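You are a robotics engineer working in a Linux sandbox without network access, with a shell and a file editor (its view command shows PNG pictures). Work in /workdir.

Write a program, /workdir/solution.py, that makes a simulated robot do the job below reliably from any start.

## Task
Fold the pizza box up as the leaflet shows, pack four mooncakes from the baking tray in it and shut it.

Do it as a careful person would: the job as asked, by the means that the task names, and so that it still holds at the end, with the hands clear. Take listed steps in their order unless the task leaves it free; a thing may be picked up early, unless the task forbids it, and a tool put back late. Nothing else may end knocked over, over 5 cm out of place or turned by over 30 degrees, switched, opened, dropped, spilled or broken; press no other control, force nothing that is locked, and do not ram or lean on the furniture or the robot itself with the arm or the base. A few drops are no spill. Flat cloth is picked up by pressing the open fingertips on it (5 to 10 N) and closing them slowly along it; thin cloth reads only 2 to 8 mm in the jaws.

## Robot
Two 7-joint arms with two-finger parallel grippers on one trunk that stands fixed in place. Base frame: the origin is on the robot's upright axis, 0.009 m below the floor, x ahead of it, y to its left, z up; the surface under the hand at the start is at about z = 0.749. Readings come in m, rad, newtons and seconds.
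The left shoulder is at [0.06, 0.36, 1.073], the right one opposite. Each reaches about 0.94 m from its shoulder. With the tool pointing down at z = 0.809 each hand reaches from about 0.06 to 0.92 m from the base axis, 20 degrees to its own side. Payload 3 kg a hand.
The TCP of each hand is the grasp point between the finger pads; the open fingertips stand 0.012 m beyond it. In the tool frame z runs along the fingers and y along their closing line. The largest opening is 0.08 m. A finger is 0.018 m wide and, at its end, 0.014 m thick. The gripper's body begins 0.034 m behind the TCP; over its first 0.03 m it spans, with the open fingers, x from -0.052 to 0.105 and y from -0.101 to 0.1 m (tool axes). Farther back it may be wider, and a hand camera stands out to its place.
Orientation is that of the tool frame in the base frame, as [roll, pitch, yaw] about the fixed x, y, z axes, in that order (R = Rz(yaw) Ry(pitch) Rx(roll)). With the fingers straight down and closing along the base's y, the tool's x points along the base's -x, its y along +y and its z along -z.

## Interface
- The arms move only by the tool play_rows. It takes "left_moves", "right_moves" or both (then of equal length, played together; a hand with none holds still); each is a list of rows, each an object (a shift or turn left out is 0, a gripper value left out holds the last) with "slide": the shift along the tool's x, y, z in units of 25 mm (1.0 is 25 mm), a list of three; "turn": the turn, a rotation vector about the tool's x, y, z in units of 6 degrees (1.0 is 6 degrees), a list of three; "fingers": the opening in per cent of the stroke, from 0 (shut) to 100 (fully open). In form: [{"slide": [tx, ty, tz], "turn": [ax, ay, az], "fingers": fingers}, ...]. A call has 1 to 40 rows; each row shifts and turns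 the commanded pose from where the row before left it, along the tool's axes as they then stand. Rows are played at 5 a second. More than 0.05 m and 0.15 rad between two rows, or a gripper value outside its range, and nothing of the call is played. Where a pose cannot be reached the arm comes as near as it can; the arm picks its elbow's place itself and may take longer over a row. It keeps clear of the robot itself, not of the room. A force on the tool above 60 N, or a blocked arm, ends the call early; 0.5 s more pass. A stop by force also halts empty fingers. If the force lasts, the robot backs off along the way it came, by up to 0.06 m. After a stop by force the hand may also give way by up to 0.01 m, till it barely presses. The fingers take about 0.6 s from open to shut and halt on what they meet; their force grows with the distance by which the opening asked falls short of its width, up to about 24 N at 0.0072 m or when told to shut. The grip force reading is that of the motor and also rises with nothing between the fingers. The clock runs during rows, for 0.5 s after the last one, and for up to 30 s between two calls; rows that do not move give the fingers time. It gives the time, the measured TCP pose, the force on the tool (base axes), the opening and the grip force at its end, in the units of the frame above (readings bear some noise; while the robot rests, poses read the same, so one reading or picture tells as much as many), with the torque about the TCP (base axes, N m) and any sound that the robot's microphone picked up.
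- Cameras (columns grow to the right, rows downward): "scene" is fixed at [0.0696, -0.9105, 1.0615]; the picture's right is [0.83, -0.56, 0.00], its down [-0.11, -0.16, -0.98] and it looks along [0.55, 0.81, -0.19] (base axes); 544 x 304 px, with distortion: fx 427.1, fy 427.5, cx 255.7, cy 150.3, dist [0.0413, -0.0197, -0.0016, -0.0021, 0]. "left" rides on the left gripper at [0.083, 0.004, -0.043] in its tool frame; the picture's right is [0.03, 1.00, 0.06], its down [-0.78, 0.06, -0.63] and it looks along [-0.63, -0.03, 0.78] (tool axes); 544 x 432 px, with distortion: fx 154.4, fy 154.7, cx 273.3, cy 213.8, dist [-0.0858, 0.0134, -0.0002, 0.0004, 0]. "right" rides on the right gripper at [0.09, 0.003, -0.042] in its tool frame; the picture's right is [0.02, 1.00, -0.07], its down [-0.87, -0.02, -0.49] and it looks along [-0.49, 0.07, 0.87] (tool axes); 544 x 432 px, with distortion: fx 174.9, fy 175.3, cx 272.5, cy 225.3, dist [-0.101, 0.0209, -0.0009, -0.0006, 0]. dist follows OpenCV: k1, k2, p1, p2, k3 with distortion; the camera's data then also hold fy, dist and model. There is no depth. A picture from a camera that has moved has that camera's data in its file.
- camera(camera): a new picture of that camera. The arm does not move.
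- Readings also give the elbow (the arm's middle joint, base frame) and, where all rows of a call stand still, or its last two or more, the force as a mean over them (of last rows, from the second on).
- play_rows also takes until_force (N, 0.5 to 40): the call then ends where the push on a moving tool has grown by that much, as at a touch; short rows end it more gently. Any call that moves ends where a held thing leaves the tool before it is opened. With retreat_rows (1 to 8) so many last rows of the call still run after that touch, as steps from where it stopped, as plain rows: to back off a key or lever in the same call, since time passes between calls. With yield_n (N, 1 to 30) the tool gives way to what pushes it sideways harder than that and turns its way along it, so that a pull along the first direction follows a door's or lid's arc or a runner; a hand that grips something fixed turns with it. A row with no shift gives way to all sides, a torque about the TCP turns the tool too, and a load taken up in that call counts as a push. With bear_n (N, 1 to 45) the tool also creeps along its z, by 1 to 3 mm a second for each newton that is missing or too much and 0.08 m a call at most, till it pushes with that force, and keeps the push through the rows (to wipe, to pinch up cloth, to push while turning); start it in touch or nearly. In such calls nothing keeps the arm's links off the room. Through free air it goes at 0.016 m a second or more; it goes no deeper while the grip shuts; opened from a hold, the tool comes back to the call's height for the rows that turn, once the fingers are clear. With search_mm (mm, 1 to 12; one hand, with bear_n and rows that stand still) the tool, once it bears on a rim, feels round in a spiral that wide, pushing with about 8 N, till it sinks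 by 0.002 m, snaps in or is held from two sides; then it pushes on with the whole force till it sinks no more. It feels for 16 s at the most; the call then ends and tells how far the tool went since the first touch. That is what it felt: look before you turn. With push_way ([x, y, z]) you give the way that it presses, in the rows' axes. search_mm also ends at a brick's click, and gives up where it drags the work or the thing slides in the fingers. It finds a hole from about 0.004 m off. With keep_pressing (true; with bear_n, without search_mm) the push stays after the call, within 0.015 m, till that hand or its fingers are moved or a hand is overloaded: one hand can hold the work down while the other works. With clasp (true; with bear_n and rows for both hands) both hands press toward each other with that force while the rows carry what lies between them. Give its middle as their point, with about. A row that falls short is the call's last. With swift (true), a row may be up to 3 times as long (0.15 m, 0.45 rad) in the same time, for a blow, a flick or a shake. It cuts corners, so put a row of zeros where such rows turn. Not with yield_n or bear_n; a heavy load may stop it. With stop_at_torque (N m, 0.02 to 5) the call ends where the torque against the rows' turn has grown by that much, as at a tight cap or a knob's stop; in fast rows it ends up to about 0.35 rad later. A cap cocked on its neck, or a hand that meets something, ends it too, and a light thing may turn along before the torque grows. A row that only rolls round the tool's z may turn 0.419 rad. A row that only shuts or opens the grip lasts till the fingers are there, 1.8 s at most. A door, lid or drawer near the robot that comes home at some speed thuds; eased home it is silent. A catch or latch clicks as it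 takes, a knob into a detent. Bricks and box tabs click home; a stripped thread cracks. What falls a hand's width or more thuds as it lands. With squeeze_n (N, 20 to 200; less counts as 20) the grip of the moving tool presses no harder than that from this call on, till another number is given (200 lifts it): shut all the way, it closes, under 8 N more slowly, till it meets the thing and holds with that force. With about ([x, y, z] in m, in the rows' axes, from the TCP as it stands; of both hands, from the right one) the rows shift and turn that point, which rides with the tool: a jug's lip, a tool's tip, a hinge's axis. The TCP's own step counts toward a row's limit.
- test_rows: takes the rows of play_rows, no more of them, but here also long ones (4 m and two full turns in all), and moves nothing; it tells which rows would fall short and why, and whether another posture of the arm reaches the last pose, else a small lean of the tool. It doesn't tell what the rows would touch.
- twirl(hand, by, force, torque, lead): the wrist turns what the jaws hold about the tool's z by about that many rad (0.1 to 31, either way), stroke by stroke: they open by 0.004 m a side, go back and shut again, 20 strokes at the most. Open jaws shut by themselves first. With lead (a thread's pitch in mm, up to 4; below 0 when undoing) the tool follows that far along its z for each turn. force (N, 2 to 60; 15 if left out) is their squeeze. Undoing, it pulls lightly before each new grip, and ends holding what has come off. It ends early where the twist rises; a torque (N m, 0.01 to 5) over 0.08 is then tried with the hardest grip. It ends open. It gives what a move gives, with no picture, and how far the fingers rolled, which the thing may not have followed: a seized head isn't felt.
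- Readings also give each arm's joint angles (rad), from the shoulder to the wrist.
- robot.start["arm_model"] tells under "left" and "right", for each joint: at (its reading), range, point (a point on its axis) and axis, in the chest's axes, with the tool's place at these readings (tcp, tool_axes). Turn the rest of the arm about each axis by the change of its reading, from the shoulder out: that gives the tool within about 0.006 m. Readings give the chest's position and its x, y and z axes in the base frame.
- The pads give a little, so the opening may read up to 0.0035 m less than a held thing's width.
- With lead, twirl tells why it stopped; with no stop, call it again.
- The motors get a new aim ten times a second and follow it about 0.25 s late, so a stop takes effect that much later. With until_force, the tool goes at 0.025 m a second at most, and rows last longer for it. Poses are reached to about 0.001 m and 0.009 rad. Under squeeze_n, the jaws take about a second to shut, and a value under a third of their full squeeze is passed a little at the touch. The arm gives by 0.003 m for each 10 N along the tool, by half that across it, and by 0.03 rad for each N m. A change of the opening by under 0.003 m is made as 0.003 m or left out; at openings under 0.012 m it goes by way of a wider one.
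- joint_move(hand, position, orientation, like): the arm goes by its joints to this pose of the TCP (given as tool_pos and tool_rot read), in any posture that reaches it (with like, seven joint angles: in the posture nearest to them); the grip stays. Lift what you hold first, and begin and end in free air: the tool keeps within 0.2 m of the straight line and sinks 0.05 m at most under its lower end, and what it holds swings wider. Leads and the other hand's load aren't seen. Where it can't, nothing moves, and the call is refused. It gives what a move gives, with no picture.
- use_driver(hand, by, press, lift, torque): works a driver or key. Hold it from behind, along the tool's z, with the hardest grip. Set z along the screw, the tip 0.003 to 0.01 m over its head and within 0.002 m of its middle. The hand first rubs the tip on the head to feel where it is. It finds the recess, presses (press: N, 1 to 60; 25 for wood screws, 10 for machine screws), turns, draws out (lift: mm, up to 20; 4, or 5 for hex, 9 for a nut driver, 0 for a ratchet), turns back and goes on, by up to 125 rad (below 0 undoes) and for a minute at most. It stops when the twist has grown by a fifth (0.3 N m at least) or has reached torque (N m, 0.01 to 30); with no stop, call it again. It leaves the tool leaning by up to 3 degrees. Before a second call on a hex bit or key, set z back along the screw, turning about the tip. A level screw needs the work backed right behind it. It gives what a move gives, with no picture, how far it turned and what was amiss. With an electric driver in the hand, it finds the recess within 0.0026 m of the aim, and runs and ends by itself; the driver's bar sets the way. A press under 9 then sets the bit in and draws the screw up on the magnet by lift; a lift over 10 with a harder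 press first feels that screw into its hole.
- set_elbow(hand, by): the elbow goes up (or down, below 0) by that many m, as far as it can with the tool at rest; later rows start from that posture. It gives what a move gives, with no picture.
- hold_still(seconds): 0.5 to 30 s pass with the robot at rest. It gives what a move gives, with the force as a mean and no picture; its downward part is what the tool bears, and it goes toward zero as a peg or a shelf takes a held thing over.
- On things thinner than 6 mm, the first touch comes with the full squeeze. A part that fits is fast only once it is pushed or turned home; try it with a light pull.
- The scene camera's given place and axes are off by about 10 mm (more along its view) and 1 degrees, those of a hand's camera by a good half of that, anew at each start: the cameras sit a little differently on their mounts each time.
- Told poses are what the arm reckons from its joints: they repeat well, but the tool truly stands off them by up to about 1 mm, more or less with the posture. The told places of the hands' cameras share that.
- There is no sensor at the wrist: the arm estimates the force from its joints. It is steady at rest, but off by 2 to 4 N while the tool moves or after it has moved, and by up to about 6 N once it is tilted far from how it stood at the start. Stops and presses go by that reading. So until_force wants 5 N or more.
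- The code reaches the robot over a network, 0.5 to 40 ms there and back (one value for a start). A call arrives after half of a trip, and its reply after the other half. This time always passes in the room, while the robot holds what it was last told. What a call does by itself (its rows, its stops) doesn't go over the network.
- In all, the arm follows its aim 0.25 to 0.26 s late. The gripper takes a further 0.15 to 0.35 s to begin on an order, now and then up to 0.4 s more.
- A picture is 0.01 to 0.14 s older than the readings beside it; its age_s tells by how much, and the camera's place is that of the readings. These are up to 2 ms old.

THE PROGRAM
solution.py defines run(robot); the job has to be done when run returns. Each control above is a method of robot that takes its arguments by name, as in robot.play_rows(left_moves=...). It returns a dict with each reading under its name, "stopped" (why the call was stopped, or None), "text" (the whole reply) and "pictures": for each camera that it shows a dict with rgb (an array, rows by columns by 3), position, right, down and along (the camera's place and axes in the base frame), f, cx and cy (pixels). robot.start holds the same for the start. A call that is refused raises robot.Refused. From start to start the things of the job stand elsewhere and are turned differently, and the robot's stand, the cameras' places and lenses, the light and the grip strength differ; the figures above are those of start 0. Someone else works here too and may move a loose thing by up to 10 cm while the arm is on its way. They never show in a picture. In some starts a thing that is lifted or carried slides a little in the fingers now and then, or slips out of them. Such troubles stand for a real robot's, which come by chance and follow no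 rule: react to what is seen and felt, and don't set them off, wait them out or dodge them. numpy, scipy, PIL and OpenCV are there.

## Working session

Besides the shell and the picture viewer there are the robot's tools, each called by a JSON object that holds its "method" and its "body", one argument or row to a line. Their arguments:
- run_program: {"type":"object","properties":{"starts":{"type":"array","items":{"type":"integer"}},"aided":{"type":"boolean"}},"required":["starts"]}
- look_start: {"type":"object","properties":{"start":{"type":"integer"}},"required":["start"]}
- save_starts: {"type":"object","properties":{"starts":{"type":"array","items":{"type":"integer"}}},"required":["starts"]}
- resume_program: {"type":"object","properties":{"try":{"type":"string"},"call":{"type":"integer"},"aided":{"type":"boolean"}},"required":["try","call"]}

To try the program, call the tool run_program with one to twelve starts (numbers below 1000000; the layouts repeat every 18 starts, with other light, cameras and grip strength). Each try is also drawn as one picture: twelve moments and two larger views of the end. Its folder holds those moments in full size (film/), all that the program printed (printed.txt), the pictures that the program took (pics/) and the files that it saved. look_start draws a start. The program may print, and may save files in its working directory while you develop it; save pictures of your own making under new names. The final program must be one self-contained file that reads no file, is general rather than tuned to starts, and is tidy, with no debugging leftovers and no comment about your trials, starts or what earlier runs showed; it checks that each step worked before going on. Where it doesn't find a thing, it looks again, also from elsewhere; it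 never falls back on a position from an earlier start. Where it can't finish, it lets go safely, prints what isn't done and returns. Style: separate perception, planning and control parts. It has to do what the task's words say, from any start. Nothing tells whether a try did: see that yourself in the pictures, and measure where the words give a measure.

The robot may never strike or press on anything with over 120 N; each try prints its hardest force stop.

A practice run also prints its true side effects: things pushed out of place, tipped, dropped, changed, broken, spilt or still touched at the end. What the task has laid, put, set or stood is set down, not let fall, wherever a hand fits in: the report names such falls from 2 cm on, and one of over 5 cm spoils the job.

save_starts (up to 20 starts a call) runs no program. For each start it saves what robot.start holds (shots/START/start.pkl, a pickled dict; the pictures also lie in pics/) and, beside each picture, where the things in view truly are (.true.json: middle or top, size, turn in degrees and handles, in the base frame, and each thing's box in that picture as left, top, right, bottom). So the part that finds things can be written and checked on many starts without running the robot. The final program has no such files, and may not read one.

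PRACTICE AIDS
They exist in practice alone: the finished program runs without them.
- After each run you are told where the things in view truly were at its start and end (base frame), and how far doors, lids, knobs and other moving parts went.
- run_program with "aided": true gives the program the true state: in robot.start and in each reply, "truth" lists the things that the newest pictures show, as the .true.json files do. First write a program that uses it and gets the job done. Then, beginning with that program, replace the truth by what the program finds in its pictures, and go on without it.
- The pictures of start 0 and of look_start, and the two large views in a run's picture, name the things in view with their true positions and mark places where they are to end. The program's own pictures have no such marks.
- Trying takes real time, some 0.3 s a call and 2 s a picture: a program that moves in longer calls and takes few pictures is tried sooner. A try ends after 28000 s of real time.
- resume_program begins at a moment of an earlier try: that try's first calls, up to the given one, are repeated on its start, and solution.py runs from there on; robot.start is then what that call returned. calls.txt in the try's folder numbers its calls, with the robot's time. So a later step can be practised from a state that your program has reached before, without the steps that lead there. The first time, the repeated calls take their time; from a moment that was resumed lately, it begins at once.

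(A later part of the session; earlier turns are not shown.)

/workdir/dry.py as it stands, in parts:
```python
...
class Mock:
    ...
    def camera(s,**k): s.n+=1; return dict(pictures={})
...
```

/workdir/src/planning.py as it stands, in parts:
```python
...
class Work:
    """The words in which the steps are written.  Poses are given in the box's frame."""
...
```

```bash
cd /workdir && cat src/control.py src/job.py
```

```text
# ---------------------------------------------------------------------------
# Control
# ---------------------------------------------------------------------------

ROWS_A_SECOND, ROWS_A_CALL = 5.0, 40


class Arms:
    """Plays paths of tool poses in the base frame and keeps the latest readings."""

    def __init__(self, robot, kinematics):
        self.robot = robot
        self.kinematics = kinematics
        self.reading = robot.start
        self.aim = {hand: self.pose(hand) for hand in HANDS}
        self.holding = dict.fromkeys(HANDS, False)
        self.clicks = 0

    def pose(self, hand):
        pose = shift(*np.multiply(self.reading[hand + "_tool_pos"], 1000.0))
        pose[:3, :3] = Rotation.from_euler("xyz", self.reading[hand + "_tool_rot"]).as_matrix()
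        return pose

    def joints(self, hand):
        return np.array(self.reading[hand + "_joint angles"], float)

    def opening(self, hand):
        return 1000.0 * self.reading[hand + "_gripper_width"]

    def lag(self, hand):
        """How far the tool is held off its aim."""
        return self.pose(hand)[:3, 3] - self.aim[hand][:3, 3]

    def settle(self, hand):
        """Takes the pose of a free hand as its aim, if the two have come apart."""
        if np.linalg.norm(self.lag(hand)) > 2.2:
            self.aim[hand] = self.pose(hand)

    def _note(self, reply):
        self.reading = reply
        self.clicks += reply["text"].count("click")

    def _rows(self, hand, poses):
        return [{"slide": (apply(inverse(a), b[:3, 3]) / 25.0).tolist(), "turn": (rotation_between(a, b) / 6.0).tolist()}
                for a, b in zip([self.aim[hand]] + poses, poses)]

    def move(self, paths, speed=200.0, spin=40.0, opening=None, **options):
        """Moves the hands along {hand: [poses]} at `speed` mm/s and `spin` degrees/s at most."""
        steps = cut_paths(self.aim, paths, speed / ROWS_A_SECOND, spin / ROWS_A_SECOND)
        while any(steps.values()):
            rows = {hand + "_moves": self._rows(hand, poses[:ROWS_A_CALL]) for hand, poses in steps.items()}
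            if opening is not None:
                for moves in rows.values():
                    moves[0]["fingers"] = 100.0 * opening / FULL_OPENING
            self._note(self.robot.play_rows(**rows, **options))
            short = self.reading["stopped"] or ("out of reach" in self.reading["text"] and "out of reach")
            for hand, poses in steps.items():
                self.aim[hand] = self.pose(hand) if short else poses[:ROWS_A_CALL][-1]
            brushed = short and re.search(r"row (\d+) \((\w+) hand\): the held thing left", short)
            if short and (not brushed or self.holding[brushed[2]] and self.opening(brushed[2]) < 1.5):
                raise Stopped("a move ended early (%s)" % short)
            steps = {hand: poses[int(brushed[1]) if brushed else ROWS_A_CALL:] for hand, poses in steps.items()}

    def grip(self, hand, opening, holding=False):
        self._note(self.robot.play_rows(**{hand + "_moves": [{"fingers": 100.0 * opening / FULL_OPENING}, {}, {}]}))
        self.holding[hand] = holding
        if self.reading["stopped"]:
            self.aim[hand] = self.pose(hand)

    def grip_softly(self, hand, gap):
        """Closes on something soft.

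        The fingers move by whole millimetres and press on if they end wider than asked.  So their place between
        two readings is gauged first, from the way they round a half step, and a little more is asked than is meant.
        """
        width = self.opening(hand)
        for step, doubt in ((-4.5, 0.12), (4.5, 0.06)):
            self.grip(hand, width + step)
            width += step + np.copysign(0.5 - doubt, self.opening(hand) - width - step)
        self.grip(hand, width - round(width - gap) + 0.33, holding=True)

    def wait(self, seconds):
        self._note(self.robot.hold_still(seconds=seconds))

    def feel_grip(self, hand):
        """The force between the fingers, as the mean of a few readings."""
        forces = []
        for _ in range(4):
            self.wait(0.5)
            forces.append(self.reading[hand + "_finger_force"])
        return np.mean(forces)

    def reach(self, hand, pose, opening=None, swivel=None):
        """Goes straight to a pose, rolling the wrist the way its range allows, and takes the planned posture."""
        arm, start = self.kinematics[hand], self.aim[hand]
        posture, _ = arm.solve(pose, swivel or SWIVEL[hand])
        roll = wrap(yaw_of(inverse(start) @ pose))
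        needed = -arm.side * np.degrees(posture[6] - self.joints(hand)[6])
        roll += 360.0 * round((needed - roll) / 360.0)
        self.move({hand: [blend(start, pose @ turn("z", -roll), share) @ turn("z", share * roll)
                          for share in (1 / 3, 2 / 3, 1.0)]}, opening=opening)
        if np.abs(posture - self.joints(hand)).max() > 0.12:
            self._take_posture(hand, posture)

    def _take_posture(self, hand, posture):
        """Swings the arm about its tool, by steps so small that the fingers stay in their place."""
        pose, start = self.aim[hand], self.joints(hand)
        postures = np.linspace(start, posture, 2 + int(np.abs(posture - start).max() / 0.4))[1:]
        poses = self.kinematics[hand].forward(postures)[0]
        poses[:, :3, 3], poses[-1] = pose[:3, 3], pose
        try:
            for joints, between in zip(postures, poses):
                self._note(self.robot.joint_move(
                    hand=hand, position=(between[:3, 3] / 1000.0).tolist(), like=joints.tolist(),
                    orientation=Rotation.from_matrix(between[:3, :3]).as_euler("xyz").tolist()))
                self.aim[hand] = between
        except self.robot.Refused:
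            self.move({hand: [pose]})

    def feel_down(self, hand, depth):
        """Lowers a hand until it touches, and gives the height of its tips there; None if it touches nothing."""
        try:
            self.move({hand: [shift(z=-depth) @ self.aim[hand]]}, 9.0, until_force=7.0)
        except Stopped:
            self.move({hand: [shift(z=-2.5) @ self.aim[hand]]}, 15.0)
            if self.lag(hand)[2] > 1.3:
                return apply(self.pose(hand), TIP)[2]
        return None


class Eyes:
    """Takes the hands' pictures and keeps what has been learnt about the cameras' mounts."""

    def __init__(self, arms, pictures):
        self.arms = arms
        self.mounts = {hand: inverse(arms.pose(hand)) @ camera_pose(pictures[hand]) for hand in HANDS}
        self.corrections = {hand: np.zeros(6) for hand in HANDS}

    def view(self, hand, picture=None):
        arms, other = self.arms, RIGHT if hand == LEFT else LEFT
        hiding = [shape for each in HANDS for shape in gripper_shapes(arms.pose(each), arms.opening(each))]
        hiding += [middle + 1.15 * radius * BALL for middle, radius in zip(*arms.kinematics[other].balls(arms.joints(other)))]
        return View(picture or arms.robot.camera(camera=hand)["pictures"][hand], self.corrections[hand], hiding)

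    def look_at(self, hand, target, bearing, slant, distance):
        self.arms.reach(hand, looking(self.mounts[hand], target, bearing, slant, distance), FULL_OPENING)
        return self.view(hand)


class Bench(Work):
    """Carries the steps out with the robot."""

    def __init__(self, arms, eyes, box):
        super().__init__(box, {hand: inverse(box.frame) @ arms.aim[hand] for hand in HANDS})
        self.arms, self.eyes = arms, eyes
        self.slip = {}
        self.level = dict.fromkeys(HANDS, 0.0)

    def _in_base(self, hand, pose):
        return self.box.frame @ shift(z=self.level[hand]) @ pose @ self.slip.get(hand, np.eye(4))

    def believe(self, box):
        """Takes a new measure of the box; a hand that holds it goes on holding it where it does."""
        self.box = box
        for hand, aim in self.arms.aim.items():
            if hand in self.slip:
                self.slip[hand] = self.slip[hand] @ inverse(self._in_base(hand, self.last[hand])) @ aim
            else:
                self.last[hand] = inverse(self._in_base(hand, np.eye(4))) @ aim

    def play(self, paths, speed, spin=40.0, opening=None):
        self.arms.move({hand: [self._in_base(hand, pose) for pose in path] for hand, path in paths.items()},
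                       speed, spin, opening)
        super().play(paths, speed, spin, opening)

    def reach(self, hand, pose, opening=None, swivel=None):
        self.arms.reach(hand, self._in_base(hand, pose), opening, swivel)
        super().reach(hand, pose, opening)

    def carry(self, route):
        paths = {hand: [frame @ inverse(self.box.frame) @ self.arms.aim[hand] for frame in route] for hand in HANDS}
        self.arms.move(paths, 60.0, 15.0)
        self.box = Box(route[-1], self.box.angles)

    def grip(self, hand, opening):
        self.arms.grip(hand, opening)
        self.last[hand] = self.last[hand] @ self.slip.pop(hand, np.eye(4))
        super().grip(hand, opening)

    def guide(self, hand, gap):
        self.grip(hand, gap + 10.0)
        self.arms.grip_softly(hand, gap)
        super().guide(hand, gap)

    def pinch(self, hand, part, thickness=(1.5, 5.0)):
        self.arms.grip(hand, 0.0, holding=True)
        self.slip.setdefault(hand, np.eye(4))
        self.opening[hand] = self.arms.opening(hand)
        if not thickness[0] < self.opening[hand] < thickness[1]:
            self.grip(hand, 44.0)
            self.go(hand, [self.last[hand] @ shift(z=-70)], 60)
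            raise Missed("the fingers missed the " + part)

    def wait(self, seconds):
        self.arms.wait(seconds)

    def feel_table(self, hand):
        height = self.arms.feel_down(hand, 12.0)
        level = 0.0 if height is None else max(height - self.box.frame[2, 3], -1.5)
        self.go(hand, [self.last[hand]], 30)
        self.require(level < 2.4, "the fingers came down on the blank")
        self.level[hand] = level

    def clicks(self):
        return self.arms.clicks

    def look(self, hands, spread=()):
        views = [self.eyes.view(hand) for hand in hands]
        for hand in hands:
            self.arms.settle(hand)
        play = 0.7 if self.slip else 3.0
        narrow = {"x": play, "y": play, "yaw": play / 2, **dict(spread)}
        box, _, share = fit_outline(views, self.box, narrow)
        if share < 0.6:
            for hand in hands:
                self.by(hand, (0, 0, 60))
                views.append(self.eyes.view(hand))
                self.by(hand, (0, 0, -60))
            wide = {name: 3.0 * size for name, size in dict(spread).items()}
            if not self.slip:
                wide.update(x=50.0, y=50.0, yaw=12.0)
            box, _, share = fit_outline(views, search_box(views, self.box, wide), narrow)
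        self.require(share > 0.45, "the box does not look as it should")
        self.believe(box)
        return views

    def require(self, condition, problem):
        if not condition:
            raise Failed(problem)


class Packer:
    """Takes the cakes into the box with the left hand."""

    def __init__(self, work, scene, crust):
        self.work, self.scene, self.crust = work, scene, crust
        self.arms, self.eyes = work.arms, work.eyes
        self.table = work.box.frame[2, 3]
        self.size = ()
        self.gap = None

    def _in_box(self, point, margin=0.0):
        return np.abs(apply(inverse(self.work.box.frame), point)[:2]).max() < HALF_WIDTH - margin

    def _foot(self, middle):
        point = np.array([*middle, self.table])
        in_tray = np.all(np.abs(apply(inverse(self.scene.tray), point)[:2]) < TRAY_HALF)
        return point + (0.0, 0.0, TRAY_FLOOR * in_tray + CARD * self._in_box(point))

    def _spot(self, views, around):
        """Rough places of the cakes that the first view shows near a point."""
        return [self._foot(middle) for middle, score in search_cakes(views[:1], self.table, self.crust)
                if score > 0.37 and np.linalg.norm(middle - around[:2]) < 180.0]

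    def _see(self, views, around, spread=()):
        """The cakes outside the box that the views show near a point, or None."""
        feet = [foot for foot in self._spot(views, around) if not self._in_box(foot, -15.0)]
        spread = {**{(axis, number): 5.0 for axis in "xy" for number in range(len(feet))}, **dict(spread)}
        return fit_outline(views, Cakes(feet, *self.size), spread)[0] if feet else None

    def packed(self):
        """Places, in the box's frame, of the cakes that lie in it."""
        feet = self._spot(look_inside(self.work), self.work.box.frame[:3, 3])
        return [apply(inverse(self.work.box.frame), foot)[:2] for foot in feet if self._in_box(foot, 12.0)]

    def find(self):
        """Looks for cakes outside the box: on the tray first, then on the way from it to the box."""
        tray, box = self.scene.tray[:3, 3], apply(self.work.box.frame, (-120, 0, 0))
        for share, bearing in ((0.0, 180), (0.5, 150), (1.0, 110), (0.0, 120)):
            target = tray + share * (box - tray)
            views = [self.eyes.look_at(LEFT, target, bearing, 10, 230)]
            cakes = self._see(views, target)
            if cakes and not self.size:
                views += [self.eyes.look_at(LEFT, cakes.feet.mean(axis=0), *sight) for sight in ((200, 30, 170), (110, 20, 160))]
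                cakes = self._see(views, target, {"radius": 2.0, "height": 2.0})
                self.size, self.gap = (cakes.radius, cakes.height), 2 * cakes.radius - 1.0
            if cakes:
                return cakes
        raise Failed("no further cake was found")

    def approach(self, cakes):
        """Comes over a cake and makes sure that it lies under the fingers; gives the pose that grips it."""
        for _ in range(5):
            pose = choose_grip(self.arms.kinematics[LEFT], self.scene, cakes)
            self.arms.reach(LEFT, shift(z=75) @ pose, 2 * cakes.radius + 11.0)
            self.arms.move({LEFT: [shift(z=36) @ pose]})
            cakes = self._see([self.eyes.view(LEFT)], pose[:3, 3])
            for foot in cakes.feet if cakes else ():
                off = (foot - pose[:3, 3])[:2]
                if np.linalg.norm(off) < 5.0:
                    return shift(*off) @ pose
            self.arms.move({LEFT: [shift(z=100) @ pose]})
            cakes = self.find()
        raise Failed("no cake lay where it had been seen")

    def take(self, pose):
        """Grips a cake no harder than needed: the gap is narrowed from try to try until the fingers feel it."""
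        arms = self.arms
        arms.move({LEFT: [shift(z=20) @ pose, pose]}, 60.0)
        for gap in self.gap - np.arange(5):
            arms.grip_softly(LEFT, gap)
            force = arms.feel_grip(LEFT)
            if force > 1.5:
                self.gap = gap + (force > 4.0)
                return True
            arms.grip(LEFT, self.gap + 12.0)
        return False

    def put(self, slot):
        """Carries the cake low over the table into a slot, as long as the fingers feel it."""
        work, arms = self.work, self.arms
        hold = cake_hold(slot, 0.0)
        outside = shift(-140.0 - slot[0]) @ hold
        arms.move({LEFT: [shift(z=36) @ arms.aim[LEFT]]}, 80.0)
        work.reach(LEFT, shift(z=48) @ outside)
        work.go(LEFT, [shift(z=70) @ outside, shift(z=70) @ hold], 150)
        if arms.feel_grip(LEFT) > 0.5:
            work.go(LEFT, [cake_hold(slot, CARD + CAKE_GRIP)], 60)

    def let_go(self):
        arms = self.arms
        arms.grip(LEFT, self.gap + 9.0)
        arms.move({LEFT: [shift(z=self.table + 100.0 - arms.aim[LEFT][2, 3]) @ arms.aim[LEFT]]}, 100.0)

    def pack(self):
        for _ in range(2 * len(SLOTS) + 1):
            packed = self.packed()
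            if len(packed) == len(SLOTS):
                return
            if self.take(self.approach(self.find())):
                self.put(max(SLOTS, key=lambda slot: min([np.linalg.norm(place - slot) for place in packed] + [54.0])))
            self.let_go()
        raise Failed("not all cakes have come into the box")
# ---------------------------------------------------------------------------
# The job
# ---------------------------------------------------------------------------

ROUGH_TABLE = 740.0
PARKED = {LEFT: tool((490, 330, 1030), 180), RIGHT: tool((490, -560, 1030), 180)}


class Job:
    def __init__(self, robot):
        self.kinematics = {hand: Kinematics(robot.start, hand) for hand in HANDS}
        self.arms = Arms(robot, self.kinematics)
        self.eyes = Eyes(self.arms, robot.start["pictures"])
        self.table = self.scene = self.crust = self.work = None

    def stages(self):
        walls = [(raise_front,), (lock_front,)]
        sides = [(crease_sides,), (raise_sides,), (fold_front_ears,)]
        closing = [(raise_lid,), (visit_slots,), (shut_lid,)]
        return [
            ("find the things", self.survey),
            ("lay the blank ready", lambda: self.lay_out(sides + walls)),
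            ("crease the sides", lambda: self.persist(crease_sides)),
            ("raise the sides", lambda: self.persist(raise_sides)),
            ("fold the front ears in", lambda: fold_front_ears(self.work)),
            ("raise the front wall", lambda: self.perform(walls, 1)),
            ("lock the inner wall", lambda: lock_front(self.work)),
            ("fold the back ears in", lambda: self.perform([(fold_back_ear, FAR), (fold_back_ear, NEAR)])),
            ("crease the back wall and the far wing", lambda: self.perform([(crease_back,)])),
            ("crease the near wing", lambda: self.perform([(crease_near_wing,)])),
            ("crease the flap", lambda: self.perform([(crease_flap,), (lay_lid_down,)])),
            ("square the wings", lambda: self.perform([(square_wing, FAR), (square_wing, NEAR)])),
            ("raise the back wall", lambda: self.perform(closing, 1)),
            ("pack the cakes", self.pack),
            ("shut the lid", lambda: shut_lid(self.work)),
            ("check", self.check),
        ]

    def find_blank(self):
        """Rough frame of the blank, from where the hands are or else from other places."""
        views = [self.eyes.view(hand) for hand in HANDS]
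        for y in (-250.0, -450.0, -50.0):
            frame, score = search_blank(views, ROUGH_TABLE)
            if score > 0.45:
                return frame
            self.arms.reach(LEFT, PARKED[LEFT])
            views.append(self.eyes.look_at(RIGHT, (540.0, y, ROUGH_TABLE), 180, 18, 360))
        raise Failed("the blank was not found")

    def survey(self):
        """Finds the table, the blank, the leaflet and the tray, and how the cameras sit on the hands."""
        arms, eyes, frame = self.arms, self.eyes, self.find_blank()
        arms.reach(LEFT, PARKED[LEFT])
        x, y, _ = apply(frame, (-40, 0, 0))
        arms.reach(RIGHT, tool((np.clip(530.0, x - 50, x + 50), y, ROUGH_TABLE + 45), 190), 0.0)
        top = arms.feel_down(RIGHT, 65.0)
        if top is None:
            raise Failed("nothing was felt where the blank should be")
        self.table = top - CARD
        arms.move({RIGHT: [shift(z=100) @ arms.aim[RIGHT]]})
        y = frame[1, 3]
        views = [eyes.look_at(RIGHT, (535.0, y - 70, self.table), *sight)
                 for sight in ((350, 5, 270), (270, 15, 330), (130, 15, 290), (180, 18, 350))]
        views.append(eyes.look_at(RIGHT, (800.0, -100.0, self.table + 100), 180, 55, 350))
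        arms.reach(RIGHT, PARKED[RIGHT])
        views += [eyes.view(RIGHT), eyes.look_at(LEFT, (560.0, y + 370, self.table), 180, 20, 330),
                  eyes.look_at(LEFT, (760.0, 0.0, self.table + 100), 165, 55, 380)]
        views += [eyes.look_at(LEFT, (510.0, max(y - 20, -200.0), self.table), *sight)
                  for sight in ((20, 10, 260), (90, 25, 330), (170, 20, 330))]
        box, _, share = fit_outline(views, Box(search_blank(views, self.table)[0]), {"x": 20.0, "y": 20.0, "yaw": 5.0},
                                    list(eyes.corrections.values()))
        if share < 0.8:
            raise Failed("the blank does not look the same from all sides")
        leaflet, score = search_leaflet(views, self.table)
        if score < 0.45:
            raise Failed("the leaflet was not found")
        edges = [search_table_edge(views, self.table, 0.0, PLAN[..., 0] < box.frame[0, 3]),
                 search_table_edge(views, self.table, 90.0, PLAN[..., 1] < box.frame[1, 3] - 350.0)]
        if edges[0][1] < 0.3:
            raise Failed("the table's edge was not found")
        cakes = search_batch(views, self.table)
        above = eyes.look_at(LEFT, (*np.median(cakes, axis=0), self.table), 180, 10, 280)
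        tray, score = search_tray([above], self.table, cakes)
        if score < 0.3:
            raise Failed("the baking tray was not found")
        self.scene = Scene([edge for edge, score in edges if score > 0.3], leaflet, tray)
        self.crust = measure_crust(above, self.table, cakes)
        self.work = Bench(arms, eyes, box)

    def lay_out(self, steps):
        """Slides the flat blank to where there is room for the first steps."""
        work = self.work
        goal = choose_place(self.kinematics, self.scene, work, steps, held=False)
        for _ in range(4):
            if np.all(np.abs(place_of(work.box.frame) - place_of(goal)) < (7.0, 12.0, 2.5)):
                return
            slide_blank(work, *plan_slide(self.kinematics, self.scene, work.box, goal))

    def perform(self, steps, count=None):
        """Takes the held box to where the steps have room, and does the first `count` of them."""
        work = self.work
        goal = choose_place(self.kinematics, self.scene, work, steps, held=True)
        if not np.allclose(work.box.frame, goal, atol=0.01):
            work.carry([shift(z=4) @ blend(work.box.frame, goal, share) for share in (0.0,) + QUARTERS] + [goal])
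        for step in steps[:count]:
            self.persist(*step)

    def persist(self, step, *arguments):
        """Does a step, and begins it anew if the fingers miss their hold."""
        for _ in range(2):
            with contextlib.suppress(Missed):
                return step(self.work, *arguments)
        return step(self.work, *arguments)

    def pack(self):
        self.work.grip(LEFT, 30.0)
        self.work.by(LEFT, (0, 0, 110))
        Packer(self.work, self.scene, self.crust).pack()

    def check(self):
        work = self.work
        work.by(RIGHT, (150, 0, 60))
        work.by(LEFT, (-20, 0, 50))
        work.reach(LEFT, tool((-60, -60, 150), 210), FULL_OPENING)
        work.look([LEFT], {"back": 3.0, "lid": 6.0})
        work.require(work.box.angles["back"] + work.box.angles["lid"] > 173.0, "the lid does not stay shut")

    def let_go(self):
        """Sets down what the hands hold, opens them and lifts them clear."""
        arms = self.arms
        for hand in (RIGHT, LEFT):
            with contextlib.suppress(Failed):
                if arms.holding[hand]:
                    arms.feel_down(hand, 60.0)
                arms.grip(hand, min(arms.opening(hand) + 20.0, FULL_OPENING))
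                arms.move({hand: [shift(z=40) @ arms.aim[hand] @ shift(z=-60)]}, 60.0)


def run(robot):
    job = Job(robot)
    stages = job.stages()
    for number, (_, stage) in enumerate(stages):
        try:
            stage()
        except (Failed, robot.Refused) as problem:
            job.let_go()
            print("Stopped: %s.  Not done: %s." % (problem, "; ".join(name for name, _ in stages[number:])))
            return
```

```bash
cd /workdir && cat src/dev.py mk.py lg; ls; ./lg 098_start55 4 5 220
```

```text
import pickle, base64, time
np.set_printoptions(precision=1,suppress=True,linewidth=200)
NAMES={'left side':'LS','right side':'RS','left front ear':'LFE','right front ear':'RFE','front wall':'FW','wall top':'WT','inner wall':'IW','left back ear':'LBE','right back ear':'RBE','back wall':'BW','lid':'LID','left lid wing':'LW','right lid wing':'RW','lid flap':'FL'}
MINE=dict(zip(['far side','near side','far front ear','near front ear','front','top','inner','far back ear','near back ear','back','lid','far wing','near wing','flap'],NAMES))
LOG=[]
def log(*a): LOG.append(' '.join(map(str,a))); open('log.txt','a').write(LOG[-1]+'\n')
class Spy:
    def __init__(s,robot,n0=0):
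        s._r=robot; s.cakes=[]; s.n=n0; s.T={}; s.live=set(); s.k=0; s.start=robot.start; s.Refused=robot.Refused; s.last=robot.start; s._u(robot.start); s.job=None
    def _u(s,r):
        if 'truth' in r:
            s.live=set(); s.cakes=[t for t in r['truth'] if t['name']=='mooncake']
            for t in r['truth']:
                k=t['name'].replace('pizza box ',''); s.T[k]=t; s.live.add(k)
    def __getattr__(s,name):
        f=getattr(s._r,name)
        def g(**kw):
            s.n+=1; r=f(**kw); s._u(r)
            if name=='camera':
                w=s.job and s.job.work
                pickle.dump({**r,'state':{k:v for k,v in s.last.items() if k not in('pictures','truth')},'n':s.n,'box':w and (w.box.frame,w.box.angles),'mounts':s.job.eyes.corrections},open('P%03d.pkl'%s.n,'wb'))
            elif 'left_tool_pos' in r: s.last=r
            return r
        return g
def ang(s):
    T=s.T; w=s.job.work
    if 'pizza box' not in T or not w: return ''
    b=T['pizza box']; d=apply(inverse(w.box.frame),np.array(b['centre'])*1000)
    hide='LS RS LFE RFE FW WT IW'.split() if w.box.angles['top']>80 else []
    return '#%.0f,%.0f,%.0f y%.0f t%s '%(*d,wrap(b['yaw']+90-yaw_of(w.box.frame)),b['tilt'])+' '.join(f"{v}{'' if k in s.live else '~'}{T[k]['now']:.0f}" for k,v in NAMES.items() if k in T and abs(T[k]['now'])>1.5 and v not in hide)
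def show(a,h):
    s=a.robot; B=s.job.work.box.frame if s.job.work else np.eye(4); R=B[:3,:3].T; f=lambda v,n=0:','.join(f'{x:.{n}f}' for x in v)
    ex=[l[:150] for l in a.reading['text'].split('\n') if l and not l.startswith(('time','left_','right_','chest','left joints','right joints'))]
    log(s.n,h[0],f(apply(inverse(B)@a.pose(h),TIP)),'e',f(R@a.lag(h),1),'F',f(R@a.reading[h+'_ft_force']),'w%.1f/%.1f'%(a.opening(h),a.reading[h+'_finger_force']) if 0.7<a.reading[h+'_finger_force'] and a.opening(h)>5 else 'w%.0f'%a.opening(h),ang(s),*ex)
def wrapm(cls,name,after):
    o=getattr(cls,name)
    def g(s,*a,**k):
        try: return o(s,*a,**k)
        finally: after(s,*a,**k)
    setattr(cls,name,g)
wrapm(Arms,'move',lambda s,p,*a,**k:[show(s,h) for h in p])
wrapm(Arms,'grip',lambda s,h,*a,**k:show(s,h))
wrapm(Arms,'wait',lambda s,t:t>0.6 and log(s.robot.n,'wait',ang(s.robot)))
_fit=fit_outline
def fit_outline(*a,**k):
    global FIT
    FIT=_fit(*a,**k); return FIT
def looked(w,hands,spread=(),*a,**k):
    s=w.arms.robot; log(s.n,'LOOK %.2f'%FIT[2],ang(s).split(' t')[0],*['%s=%.0f(%s)±%.0f'%(NAMES[MINE[k]],FIT[0].angles[k],'%.0f'%s.T[MINE[k]]['now'] if MINE[k] in s.live else '?',FIT[1][k]) for k in spread if k in MINE])
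wrapm(Bench,'look',looked)
_see=Packer._see
def see(p,views,*a):
    c=_see(p,views,*a); s=p.arms.robot; T=np.array([t['centre'] for t in s.cakes]).reshape(-1,3)*1000
    log(s.n,'CAKES',c and '%.2f D%.1f h%.1f'%(FIT[2],2*c.radius,c.height),s.cakes[:1] and s.cakes[0]['size'],len(T),'scores',*['%.2f'%x[1] for x in search_cakes(views[:1],p.table,p.crust,5)],'err',*['%.1f'%np.linalg.norm((T-f)[:,:2],axis=1).min() for f in (c.feet if c and len(T) else ())])
    return c
Packer._see=see
_packed=Packer.packed
def packed(p):
    r=_packed(p); log('PACKED',*r); return r
Packer.packed=packed
def run(robot):
    st=pickle.loads(base64.b64decode(STATE)) if STATE else None
    spy=Spy(robot,st['n'] if st else 0)
    if st:
        job=Job.__new__(Job); spy.job=job; job.work=None; spy.T={**st['T'],**spy.T}; spy.start=spy.last=st['reading']
        job.kinematics={h:Kinematics(st['start'],h) for h in HANDS}; job.arms=Arms(spy,job.kinematics); job.arms.aim=st['aim']
        job.eyes=Eyes.__new__(Eyes); job.eyes.arms=job.arms; job.eyes.__dict__.update(st['eyes']); job.table=st['table']; job.crust=st.get('crust',0.56); job.scene=Scene(*st['scene'])
        job.work=Bench(job.arms,job.eyes,Box(*st['box'])); job.work.__dict__.update(st['work']); start=st['start']
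    else:
        job=Job(spy); spy.job=job; start={k:v for k,v in robot.start.items() if k in('arm_model','chest position','chest axes')}
    t0=time.time()
    for i,(name,stage) in enumerate(job.stages()):
        if st and i<st['i']: continue
        if i>UPTO: break
        w=job.work
        if w:
            pickle.dump(dict(i=i,n=spy.n,T=spy.T,start=start,reading={k:v for k,v in job.arms.reading.items() if k not in('pictures','truth')},aim=job.arms.aim,eyes={k:v for k,v in job.eyes.__dict__.items() if k!='arms'},table=job.table,crust=job.crust,scene=(job.scene.edges,job.scene.leaflet,job.scene.tray),box=(w.box.frame,w.box.angles),work={k:v for k,v in w.__dict__.items() if k not in('arms','eyes','box')}),open('mark_%d.pkl'%i,'wb'))
        log('==',i,name,spy.n,place_of(w.box.frame) if w else '')
        try: stage()
        except (Failed,robot.Refused) as e:
            log('FAILED',e); print('FAILED',i,name,e); print('\n'.join(LOG[-4:-1]))
            for c in ('left','right','scene'): spy.camera(camera=c)
            return
    print('done',LOG[-1])

_tp=Arms._take_posture
def tp(a,h,p):
    d=np.abs(p-a.joints(h)).max(); _tp(a,h,p)
    if d>0.4: log(a.robot.n,'POSTURE',h,'%.2f -> %.2f'%(d,np.abs(p-a.joints(h)).max()),'lag %.1f'%np.linalg.norm(a.lag(h)))
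Arms._take_posture=tp
#!/usr/bin/env python3
"""mk.py [final | upto [rundir stage]] -> solution.py"""
import sys,glob,base64,pickle,os
src='\n\n'.join(open(f'src/{p}.py').read() for p in ['geometry','model','perception','planning','steps','control','job'])
if sys.argv[1:2]!=['final']:
    st=''
    if len(sys.argv)>2:
        b=open(f'runs/{sys.argv[2]}/mark_{sys.argv[3]}.pkl','rb').read(); st=base64.b64encode(b).decode(); print('resume',sys.argv[2],pickle.loads(b)['n'])
    src+='\n\n'+open('src/dev.py').read()+f'\nSTATE={st!r}\nUPTO={sys.argv[1] if len(sys.argv)>1 else 99}\n'+(open('tmp/extra.py').read() if os.path.exists('tmp/extra.py') else '')
open('solution.py','w').write(src); compile(src,'s','exec')
#!/bin/bash
# lg run from to
sed -n "/== $2 /,/== ${3:-999} /p" /workdir/runs/$(ls /workdir/runs | grep "^$1" | head -1)/log.txt | sed 's/ t0 / /; s/ y-\?0 / /; s/[A-Z]*~-\?[0-9]* \?//g; s/[LR]BE8[5-9] \?//g' | cut -c1-${4:-190}
dev0.py
devlib.py
dry.py
ed.py
kin.py
lg
lk
mk.py
old
pics
q
runs
shots
solution.py
src
start0
tmp
== 4 fold the front ears in 109 [ 502.2 -115.4  -98.5]
110 l -150,-49,130 e 0.4,0.7,0.3 F -0,-1,0 w80 #4,0,1 y-1 LS89 RS82
111 LOOK 0.88 #2,-0,1 RS=80(82)±1 RFE=-0(-1)±1 RBE=0(?)±10
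112 l -119,-130,23 e 1.1,0.1,-0.4 F 0,0,1 w0 #2,-0,1 LS89 RS82
113 l -83,-50,27 e 0.0,0.0,0.0 F -3,-3,1 w8 #29,14,5 t2 LS90 RS95 RFE62 FW-6 BW2 stops so far: 1, the hardest at 63 N stopped in row 14 (left hand): the force on the tool passed its limit at 63 N (the readings are from a
FAILED a move ended early (stopped in row 14 (left hand): the force on the tool passed its limit at 63 N (the readings are from after the stop); the commanded pose is now the measured one)
```

```bash
cd /workdir && cat src/geometry.py src/model.py
```

```text
import contextlib
import itertools
import re

import cv2
import numpy as np
from scipy import ndimage, optimize
from scipy.spatial.transform import Rotation

# ---------------------------------------------------------------------------
# Geometry.  Lengths are in mm, angles in degrees, poses are 4 x 4 matrices.
# ---------------------------------------------------------------------------

LEFT, RIGHT = "left", "right"
HANDS = (LEFT, RIGHT)


class Failed(Exception):
    """A step could not be done."""


class Stopped(Failed):
    """The robot ended a move early."""


class Missed(Failed):
    """The fingers have not got hold of what they were after, and have drawn back."""


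def cos(a):
    return np.cos(np.radians(a))


def sin(a):
    return np.sin(np.radians(a))


def wrap(a):
    return (a + 180.0) % 360.0 - 180.0


def shift(x=0.0, y=0.0, z=0.0):
    pose = np.eye(4)
    pose[:3, 3] = x, y, z
    return pose


def turn(axis, angle):
    pose = np.eye(4)
    i, j = {"x": (1, 2), "y": (2, 0), "z": (0, 1)}[axis]
    pose[i, i] = pose[j, j] = cos(angle)
    pose[j, i] = sin(angle)
    pose[i, j] = -pose[j, i]
    return pose


def flat_pose(x, y, z, yaw):
    return shift(x, y, z) @ turn("z", yaw)


def yaw_of(pose):
    return np.degrees(np.arctan2(pose[..., 1, 0], pose[..., 0, 0]))


def inverse(pose):
    return np.linalg.inv(pose)


def apply(pose, points):
    """Points carried by a pose, or by each of a row of poses."""
    origin = pose[:3, 3] if pose.ndim == 2 else pose[:, None, :3, 3]
    return np.asarray(points, float) @ np.swapaxes(pose[..., :3, :3], -1, -2) + origin


def rotation_between(a, b):
    """Rotation vector (degrees, in the axes of a) that leads from a to b."""
    return np.degrees(Rotation.from_matrix(a[:3, :3].T @ b[:3, :3]).as_rotvec())


def blend(a, b, share):
    pose = np.eye(4)
    pose[:3, :3] = a[:3, :3] @ Rotation.from_rotvec(np.radians(rotation_between(a, b)) * share).as_matrix()
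    pose[:3, 3] = a[:3, 3] + share * (b[:3, 3] - a[:3, 3])
    return pose


TIP = (0.0, 0.0, 12.0)


def tool(point, camera, lean=0.0, towards=0.0, tip=TIP):
    """Pose of a downward tool whose point `tip` lies at `point`.

    `camera` is the bearing on which the hand's camera stands out; the wrist
    leans by `lean` on the bearing `towards`.
    """
    return (shift(*point) @ turn("z", towards) @ turn("y", lean) @ turn("z", camera - towards)
            @ turn("x", 180) @ shift(*(-np.asarray(tip, float))))
# ---------------------------------------------------------------------------
# The box.  Its frame lies on the table under the middle of its floor, with
# x toward the lid and y away from the robot.
# ---------------------------------------------------------------------------

CARD = 3.0
SKIN = CARD / 2
HALF_LENGTH, HALF_WIDTH, WALL = 86.6, 81.6, 48.0
EAR_ROOT, WALL_TOP = 83.2, 6.9
LID_ROOT = HALF_LENGTH + WALL
LID_LENGTH, LID_HALF_WIDTH = 163.9, 77.0
LID_END = LID_ROOT + LID_LENGTH
FAR, NEAR = 1, -1
SIDE_NAME = {FAR: "far", NEAR: "near"}


def strip(x0, half0, x1, half1):
    return [(x0, half0), (x1, half1), (x1, -half1), (x0, -half0)]


def cut_panels():
    """name: (parent, a point of the crease, bearing across the crease, outline on the flat blank)."""
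    inner = -LID_ROOT - WALL_TOP
    panels = {
        "floor": (None, (0, 0), 0, strip(-HALF_LENGTH, HALF_WIDTH, HALF_LENGTH, HALF_WIDTH)),
        "front": ("floor", (-HALF_LENGTH, 0), 180, strip(-HALF_LENGTH, 82, -LID_ROOT, 82)),
        "top": ("front", (-LID_ROOT, 0), 180, strip(-LID_ROOT, 79, inner, 79)),
        "inner": ("top", (inner, 0), 180, strip(inner, 78, -188, 76)),
        "back": ("floor", (HALF_LENGTH, 0), 0, strip(HALF_LENGTH, 82, LID_ROOT, 82)),
        "lid": ("back", (LID_ROOT, 0), 0, strip(LID_ROOT, LID_HALF_WIDTH, LID_END, LID_HALF_WIDTH)),
        "flap": ("lid", (LID_END, 0), 0, strip(LID_END, 72, 339, 61)),
    }
    for side, name in SIDE_NAME.items():
        for part, parent, point, bearing, outline in (
                ("side", "floor", (0, HALF_WIDTH), 90,
                 [(-EAR_ROOT, HALF_WIDTH), (-EAR_ROOT, 129.6), (EAR_ROOT, 129.6), (EAR_ROOT, HALF_WIDTH)]),
                ("front ear", name + " side", (-EAR_ROOT, 0), 180,
                 [(-EAR_ROOT, 84.5), (-143.5, 84.5), (-143.5, 118), (-125, 128), (-EAR_ROOT, 128)]),
                ("back ear", name + " side", (EAR_ROOT, 0), 0,
                 [(EAR_ROOT, 84.5), (138.8, 84.5), (138.8, 118), (120, 128), (EAR_ROOT, 128)]),
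                ("tab", "inner", (-188, 0), 180, [(-188, 29), (-190.5, 29), (-190.5, 61), (-188, 61)]),
                ("wing", "lid", (0, LID_HALF_WIDTH), 90,
                 [(140, LID_HALF_WIDTH), (151.5, 97), (184, 117.4), (277.7, 117.4), (292.7, LID_HALF_WIDTH)])):
            panels[name + " " + part] = (parent, (point[0], side * point[1]), side * bearing,
                                         [(x, side * y) for x, y in outline])
    return panels


PANELS = cut_panels()
CREASES = {name: (flat_pose(*point, SKIN, bearing), inverse(flat_pose(*point, SKIN, bearing)))
           for name, (_, point, bearing, _) in PANELS.items()}
# Two opposite notches in the blank's outline, each as a point on and the outward normal of its two edges.
NOTCHES = ((((-143.5, -90.0), (-1.0, 0.0)), ((-150.0, -78.0), (0.0, -1.0))),
           (((139.2, 100.0), (1.0, 0.0)), ((151.5, 97.0), (-0.532, 0.847))))


def outline_of(name, z):
    return np.array([(x, y, z) for x, y in PANELS[name][3]], float)


def mark_edges():
    """Points along all panels' edges: the panel's number, the point, the edge's direction."""
    marks = []
    for number, name in enumerate(PANELS):
        corners = outline_of(name, 0.0)
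        for a, b in zip(corners, np.roll(corners, -1, axis=0)):
            length = np.linalg.norm(b - a)
            marks += [(number, a + (b - a) * along / length, (b - a) / length)
                      for along in np.linspace(3.0, length - 3.0, int(length / 5.0))]
    return [np.array(column) for column in zip(*marks)]


class Box:
    """The box's frame and the angles {panel: angle} of its creases."""

    warmth = 0.25
    marks = mark_edges()
    through = np.array([0.0, 0.0, CARD])

    def __init__(self, frame, angles=()):
        self.frame = frame
        self.angles = {**dict.fromkeys(PANELS, 0.0), **dict(angles)}

    def changed(self, change):
        """The box after a change of some angles and of x, y, z, yaw, pitch or roll in its own axes."""
        x, y, z, yaw, pitch, roll = (change.get(key, 0.0) for key in ("x", "y", "z", "yaw", "pitch", "roll"))
        return Box(self.frame @ flat_pose(x, y, z, yaw) @ turn("y", pitch) @ turn("x", roll),
                   {name: angle + change.get(name, 0.0) for name, angle in self.angles.items()})

    def poses(self):
        """Where each panel of the flat blank is carried to, in the base frame."""
        poses = {}
        for name, (parent, _, _, _) in PANELS.items():
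            there, back = CREASES[name]
            poses[name] = poses.get(parent, self.frame) @ there @ turn("y", -self.angles[name]) @ back
        return poses

    def carry(self, panels, points):
        """Base-frame places of points of the flat blank that lie on the numbered panels."""
        poses = np.array(list(self.poses().values()))[panels]
        return np.einsum("nij,nj->ni", poses[:, :3, :3], points) + poses[:, :3, 3]

    def slabs(self):
        return [apply(pose, np.r_[outline_of(name, 0.0), outline_of(name, CARD)]) for name, pose in self.poses().items()]


# ---------------------------------------------------------------------------
# The other things on the table
# ---------------------------------------------------------------------------

LEAFLET_HALF, LEAFLET_LEAN, LEAFLET_HEIGHT = 210.0, 30.0, 265.0
# For each row of drawings: how far up the sheet it runs, its warmth, and the drawings' middles and half widths.
LEAFLET_ROWS = ((57.0, 0.2, ((150, 43), (24, 54), (-126, 36))),
                (135.0, 0.1, ((165, 32), (48, 38), (-52, 29), (-153, 27))),
                (226.0, 0.1, ((150, 39), (46, 35), (-50, 36), (-157, 40))))
TRAY_HALF, TRAY_FLOOR, TRAY_RIM = (84.0, 92.0), 4.0, 12.0
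CAKE_RADIUS, CAKE_TOP = 24.0, 26.0


class Cakes:
    """Equal upright cylinders, by the middles of their feet."""

    warmth = 0.56
    RIM = np.array([(cos(angle), sin(angle), 0.0) for angle in np.arange(0.0, 360.0, 7.2)])
    through = np.array([0.0, 0.0, 1.0])

    def __init__(self, feet, radius=CAKE_RADIUS, height=CAKE_TOP - TRAY_FLOOR):
        self.feet, self.radius, self.height = np.array(feet, float), radius, height
        rims = np.tile(self.RIM, (len(feet), 1))
        self.marks = np.repeat(np.arange(len(feet)), len(self.RIM)), rims, 0.02 * np.cross(self.through, rims)

    def changed(self, change):
        """The cakes after a change of radius, height and (axis, number of a cake)."""
        moves = [[change.get((axis, number), 0.0) for axis in "xyz"] for number in range(len(self.feet))]
        return Cakes(self.feet + moves, self.radius + change.get("radius", 0.0), self.height + change.get("height", 0.0))

    def carry(self, numbers, points):
        return self.feet[numbers] + points * (self.radius, self.radius, self.height)

    def slabs(self):
        return [self.carry(number, np.r_[self.RIM, self.RIM + self.through]) for number in range(len(self.feet))]
```

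```bash
cd /workdir && ls runs | tail -8; cat > tmp/extra.py <<'EOF'
_go=Work.go
def go2(w,hand,poses,speed=200.0,**o):
    if len(poses)>8:
        for k,p in enumerate(poses):
            _go(w,hand,[p],speed,**o)
            if 3<=k<=6: w.arms.robot.camera(camera='left'); w.arms.robot.camera(camera='right')
    else: _go(w,hand,poses,speed,**o)
Work.go=go2
EOF
./mk.py 4 $(ls runs | grep ^098_start55) 4; rm tmp/extra.py; grep -h POSTURE runs/098*/log.txt | head -30
```

```text
095_start60
095_start61
095_start63
095_start64
098_start54
098_start55
098_start57
098_start58
resume 098_start55 109
9 POSTURE left 2.32 -> 0.09 lag 0.4
13 POSTURE right 0.91 -> 0.05 lag 0.3
41 POSTURE left 0.56 -> 0.01 lag 0.5
52 POSTURE left 0.91 -> 0.03 lag 0.6
148 POSTURE left 1.20 -> 0.03 lag 0.8
190 POSTURE right 0.41 -> 0.02 lag 0.2
242 POSTURE right 0.47 -> 0.05 lag 0.4
269 POSTURE right 0.46 -> 0.00 lag 0.4
279 POSTURE right 0.43 -> 0.03 lag 0.5
289 POSTURE left 0.83 -> 0.01 lag 0.8
325 POSTURE left 0.82 -> 0.01 lag 0.3
341 POSTURE left 0.45 -> 0.01 lag 0.1
354 POSTURE left 0.79 -> 0.01 lag 0.8
371 POSTURE left 0.57 -> 0.01 lag 0.6
385 POSTURE left 0.86 -> 0.01 lag 0.5
418 POSTURE left 1.65 -> 0.02 lag 0.4
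438 POSTURE left 0.47 -> 0.01 lag 0.2
9 POSTURE left 2.09 -> 0.09 lag 0.5
13 POSTURE right 0.83 -> 0.04 lag 0.3
23 POSTURE right 0.53 -> 0.04 lag 0.4
40 POSTURE left 0.43 -> 0.01 lag 0.4
50 POSTURE left 0.76 -> 0.02 lag 0.3
55 POSTURE left 1.04 -> 0.04 lag 0.4
9 POSTURE left 2.19 -> 0.09 lag 0.5
13 POSTURE right 0.98 -> 0.05 lag 0.5
25 POSTURE right 0.53 -> 0.01 lag 0.4
35 POSTURE right 0.44 -> 0.03 lag 0.4
39 POSTURE left 0.41 -> 0.02 lag 0.7
46 POSTURE left 0.53 -> 0.01 lag 0.7
57 POSTURE left 1.08 -> 0.04 lag 0.2
```

{"method": "resume_program", "body": {
  "try": "098_start55",
  "call": 109,
  "aided": true
}}

```text
start 55: the program ran to its end; ended at 228 s after 47 calls; force stops 0; side effects: cake box left side is still touched; picture: runs/099_start55/film.png
truly, at the start (base frame, m): pizza box middle [0.492, -0.052, 0.736], turned -160.0 degrees; mooncake middle [0.471, 0.386, 0.75], turned -133.0 degrees; pizza box inside top [0.492, -0.053, 0.737], turned -160.0 degrees; mooncake middle [0.488, 0.298, 0.75], turned -169.0 degrees; mooncake middle [0.417, 0.323, 0.75], turned -78.0 degrees; mooncake middle [0.53, 0.36, 0.75], turned 72.0 degrees; pizza box left side middle [0.591, -0.015, 0.736], turned to 0.0 degrees (shut 90.0, open 0.0); box leaflet middle [0.793, 0.057, 0.867], turned -76.0 degrees; pizza box left back ear middle [0.628, -0.119, 0.736], turned to 0.0 degrees (shut 90.0, open 0.0); pizza box back wall middle [0.53, -0.156, 0.736], turned to -0.0 degrees (shut 90.0, open 0.0); pizza box left front ear middle [0.552, 0.09, 0.736], turned to -0.0 degrees (shut 90.0, open 0.0); pizza box front wall middle [0.454, 0.053, 0.736], turned to -0.0 degrees (shut 90.0, open 0.0); pizza box left lid wing middle [0.657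, -0.225, 0.736], turned to 0.0 degrees (shut 90.0, open 0.0); pizza box wall top middle [0.444, 0.078, 0.736], turned to -0.0 degrees (shut 90.0, open 0.0); baking tray middle [0.484, 0.347, 0.741], turned -116.0 degrees; pizza box right side middle [0.392, -0.088, 0.736], turned to 0.0 degrees (shut 90.0, open 0.0)
truly, at the end (base frame, m): pizza box middle [0.502, -0.12, 0.736], turned 172.0 degrees; mooncake middle [0.471, 0.386, 0.75], turned -133.0 degrees; pizza box inside top [0.502, -0.121, 0.737], turned 172.0 degrees; mooncake middle [0.488, 0.298, 0.75], turned -169.0 degrees; mooncake middle [0.417, 0.323, 0.75], turned -78.0 degrees; mooncake middle [0.53, 0.36, 0.75], turned 72.0 degrees; pizza box left side middle [0.583, -0.132, 0.76], turned to 89.3 degrees (shut 90.0, open 0.0); pizza box left back ear middle [0.566, -0.24, 0.76], turned to 1.2 degrees (shut 90.0, open 0.0); pizza box left front ear middle [0.568, -0.039, 0.76], turned to 77.2 degrees (shut 90.0, open 0.0); pizza box back wall middle [0.486, -0.229, 0.736], turned to 0.0 degrees (shut 90.0, open 0.0); pizza box front wall middle [0.518, -0.01, 0.736], turned to 0.0 degrees (shut 90.0, open 0.0); pizza box wall top middle [0.522, 0.017, 0.736], turned to 1.3 degrees (shut 90.0, open 0.0); pizza box inner wall middle [0.526, 0.044, 0.737], turned to 0.6 degrees (shut 90.0, open 0.0); pizza box right front ear middle [0.457, -0.024, 0.766], turned to 80.1 degrees (shut 90.0, open 0.0); pizza box left lid wing middle [0.564, -0.351, 0.736], turned to 1.4 degrees (shut 90.0, open 0.0); pizza box right side middle [0.416, -0.107, 0.759], turned to 76.6 degrees (shut 90.0, open 0.0)
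truly, parts that move: pizza box left side turns from 90 (shut) to 0 (open) degrees: 0 at the start, 0 to 97.3 on the way, 89.3 at the end; pizza box left back ear turns from 90 (shut) to 0 (open) degrees: 0 at the start, 0 to 1.3 on the way, 1.2 at the end; pizza box back wall turns from 90 (shut) to 0 (open) degrees: -0 at the start, -0.1 to 12.3 on the way, 0 at the end; pizza box left front ear turns from 90 (shut) to 0 (open) degrees: -0 at the start, -0 to 139.3 on the way, 77.2 at the end; pizza box front wall turns from 90 (shut) to 0 (open) degrees: -0 at the start, -0.8 to 2.8 on the way, 0 at the end; pizza box left lid wing turns from 90 (shut) to 0 (open) degrees: 0 at the start, 0 to 1.4 on the way, 1.4 at the end; pizza box wall top turns from 90 (shut) to 0 (open) degrees: -0 at the start, -0 to 1.4 on the way, 1.3 at the end; pizza box right side turns from 90 (shut) to 0 (open) degrees: 0 at the start, 0 to 139.7 on the way, 76.6 at the end
done 156 l -115,57,78 e 1.0,0.0,-0.7 F -2,1,0 w0 #3,-0,1 y1 t0 LS89 RS77 LFE77 RFE80
```

```bash
cd /workdir && ./lg 099_start55 4 5 220; sed -n 110,114p runs/098_start55/calls.txt | cut -c1-600
```

```text
== 4 fold the front ears in 109 [ 502.2 -115.4  -98.5]
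110 l -150,-49,130 e 0.2,0.8,0.3 F -0,-1,0 w80 #4,0,1 y-1 LS89 RS82
111 LOOK 0.85 #2,-0,1 RS=80(82)±1 RFE=-0(-1)±1 RBE=0(?)±10
112 l -119,-130,23 e 1.2,0.3,-0.7 F 0,0,0 w0 #2,-0,1 LS89 RS82
113 l -117,-109,17 e 0.9,0.1,0.0 F -1,-1,1 w0 #2,-0,1 LS89 RS82 RFE2
114 l -122,-99,19 e 0.5,0.0,-0.3 F -1,-1,1 w0 #2,-0,1 LS89 RS87 RFE9
115 l -124,-90,21 e 1.0,0.3,-0.0 F 0,-2,1 w0 #2,-0,1 LS89 RS94 RFE12
116 l -124,-80,23 e 0.8,0.1,-0.5 F -1,-3,-0 w0 #0,1,1 LS89 RS96 RFE21
119 l -120,-69,24 e 1.2,0.2,-0.6 F -1,-2,0 w0 #0,2,1 LS89 RS93 RFE40
122 l -112,-59,25 e 1.4,0.1,-0.4 F -1,-2,0 w0 #0,2,1 LS89 RS92 RFE61
125 l -101,-52,26 e 1.3,-0.1,-0.7 F -2,-1,0 w0 #0,2,1 LS90 RS91 RFE80
128 l -91,-48,26 e 0.9,0.2,-0.2 F -2,-1,0 w0 #1,1,1 LS90 RS90 RFE100
129 l -83,-46,26 e 0.9,0.3,0.3 F -2,-1,1 w0 #1,1,1 LS89 RS89 RFE116
130 l -74,-46,25 e 1.5,-0.1,-0.0 F -3,0,1 w0 #1,1,1 LS89 RS87 RFE133
131 l -65,-49,24 e 1.3,-0.2,0.4 F -2,2,2 w0 #1,1,1 LS89 RS82 RFE145
132 wait #1,1,1 LS89 RS82 RFE144
133 l -115,-61,26 e 1.2,0.6,0.4 F 0,1,1 w0 #1,1,1 LS89 RS77 RFE80
134 l -116,-62,86 e 0.6,0.4,0.4 F 0,1,-1 w0 #1,1,1 LS89 RS77 RFE80
135 l -119,110,23 e 1.4,0.6,-0.4 F -0,0,1 w0 #1,1,1 LS89 RFE80
136 l -122,95,19 e 0.8,0.7,-0.2 F -2,2,3 w0 #1,1,1 LS90 RS77 LFE15 RFE80
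137 l -124,86,18 e 1.4,0.8,-1.2 F -2,2,2 w0 #1,1,1 LS90 RS77 LFE25 RFE80
138 l -123,75,18 e 1.3,0.0,-0.6 F -1,2,1 w0 #1,1,1 LS90 RS77 LFE37 RFE80
139 l -119,64,19 e 1.4,0.9,-0.5 F -1,2,1 w0 #2,-0,1 y1 LS90 RS77 LFE49 RFE80
142 l -112,54,19 e 1.3,0.2,-0.3 F -2,2,1 w0 #2,-0,1 y1 LS89 RS77 LFE65 RFE80
145 l -100,46,18 e 2.0,-0.1,-1.1 F -2,1,-0 w0 #2,-0,1 y1 LS89 RS77 LFE81 RFE80
148 l -91,43,18 e 1.0,-0.0,-0.9 F -3,3,0 w0 #2,-0,1 y1 LS89 RS77 LFE94 RFE80
151 l -82,41,18 e 1.6,-0.1,-0.7 F -2,0,0 w0 #2,-0,1 y1 LS89 RS77 LFE110 RFE80
152 l -74,40,18 e 1.7,-0.9,-0.6 F -2,1,1 w0 #2,-0,1 y1 LS89 RS77 LFE124 RFE80
153 l -64,43,19 e 1.8,-0.5,-0.5 F -2,1,1 w0 #2,-0,1 y1 LS89 RS77 LFE139 RFE80
154 wait #2,-0,1 y1 LS89 RS77 LFE139 RFE80
155 l -114,57,19 e 2.0,-0.1,0.0 F -1,-1,1 w0 #3,-0,1 y1 LS89 RS77 LFE77 RFE80
156 l -115,57,78 e 1.0,0.0,-0.7 F -2,1,0 w0 #3,-0,1 y1 LS89 RS77 LFE77 RFE80
110 198.1 s play_rows
111 198.1 s camera
112 199.7 s play_rows
113 203.4 s play_rows
114 203.4 s camera
```

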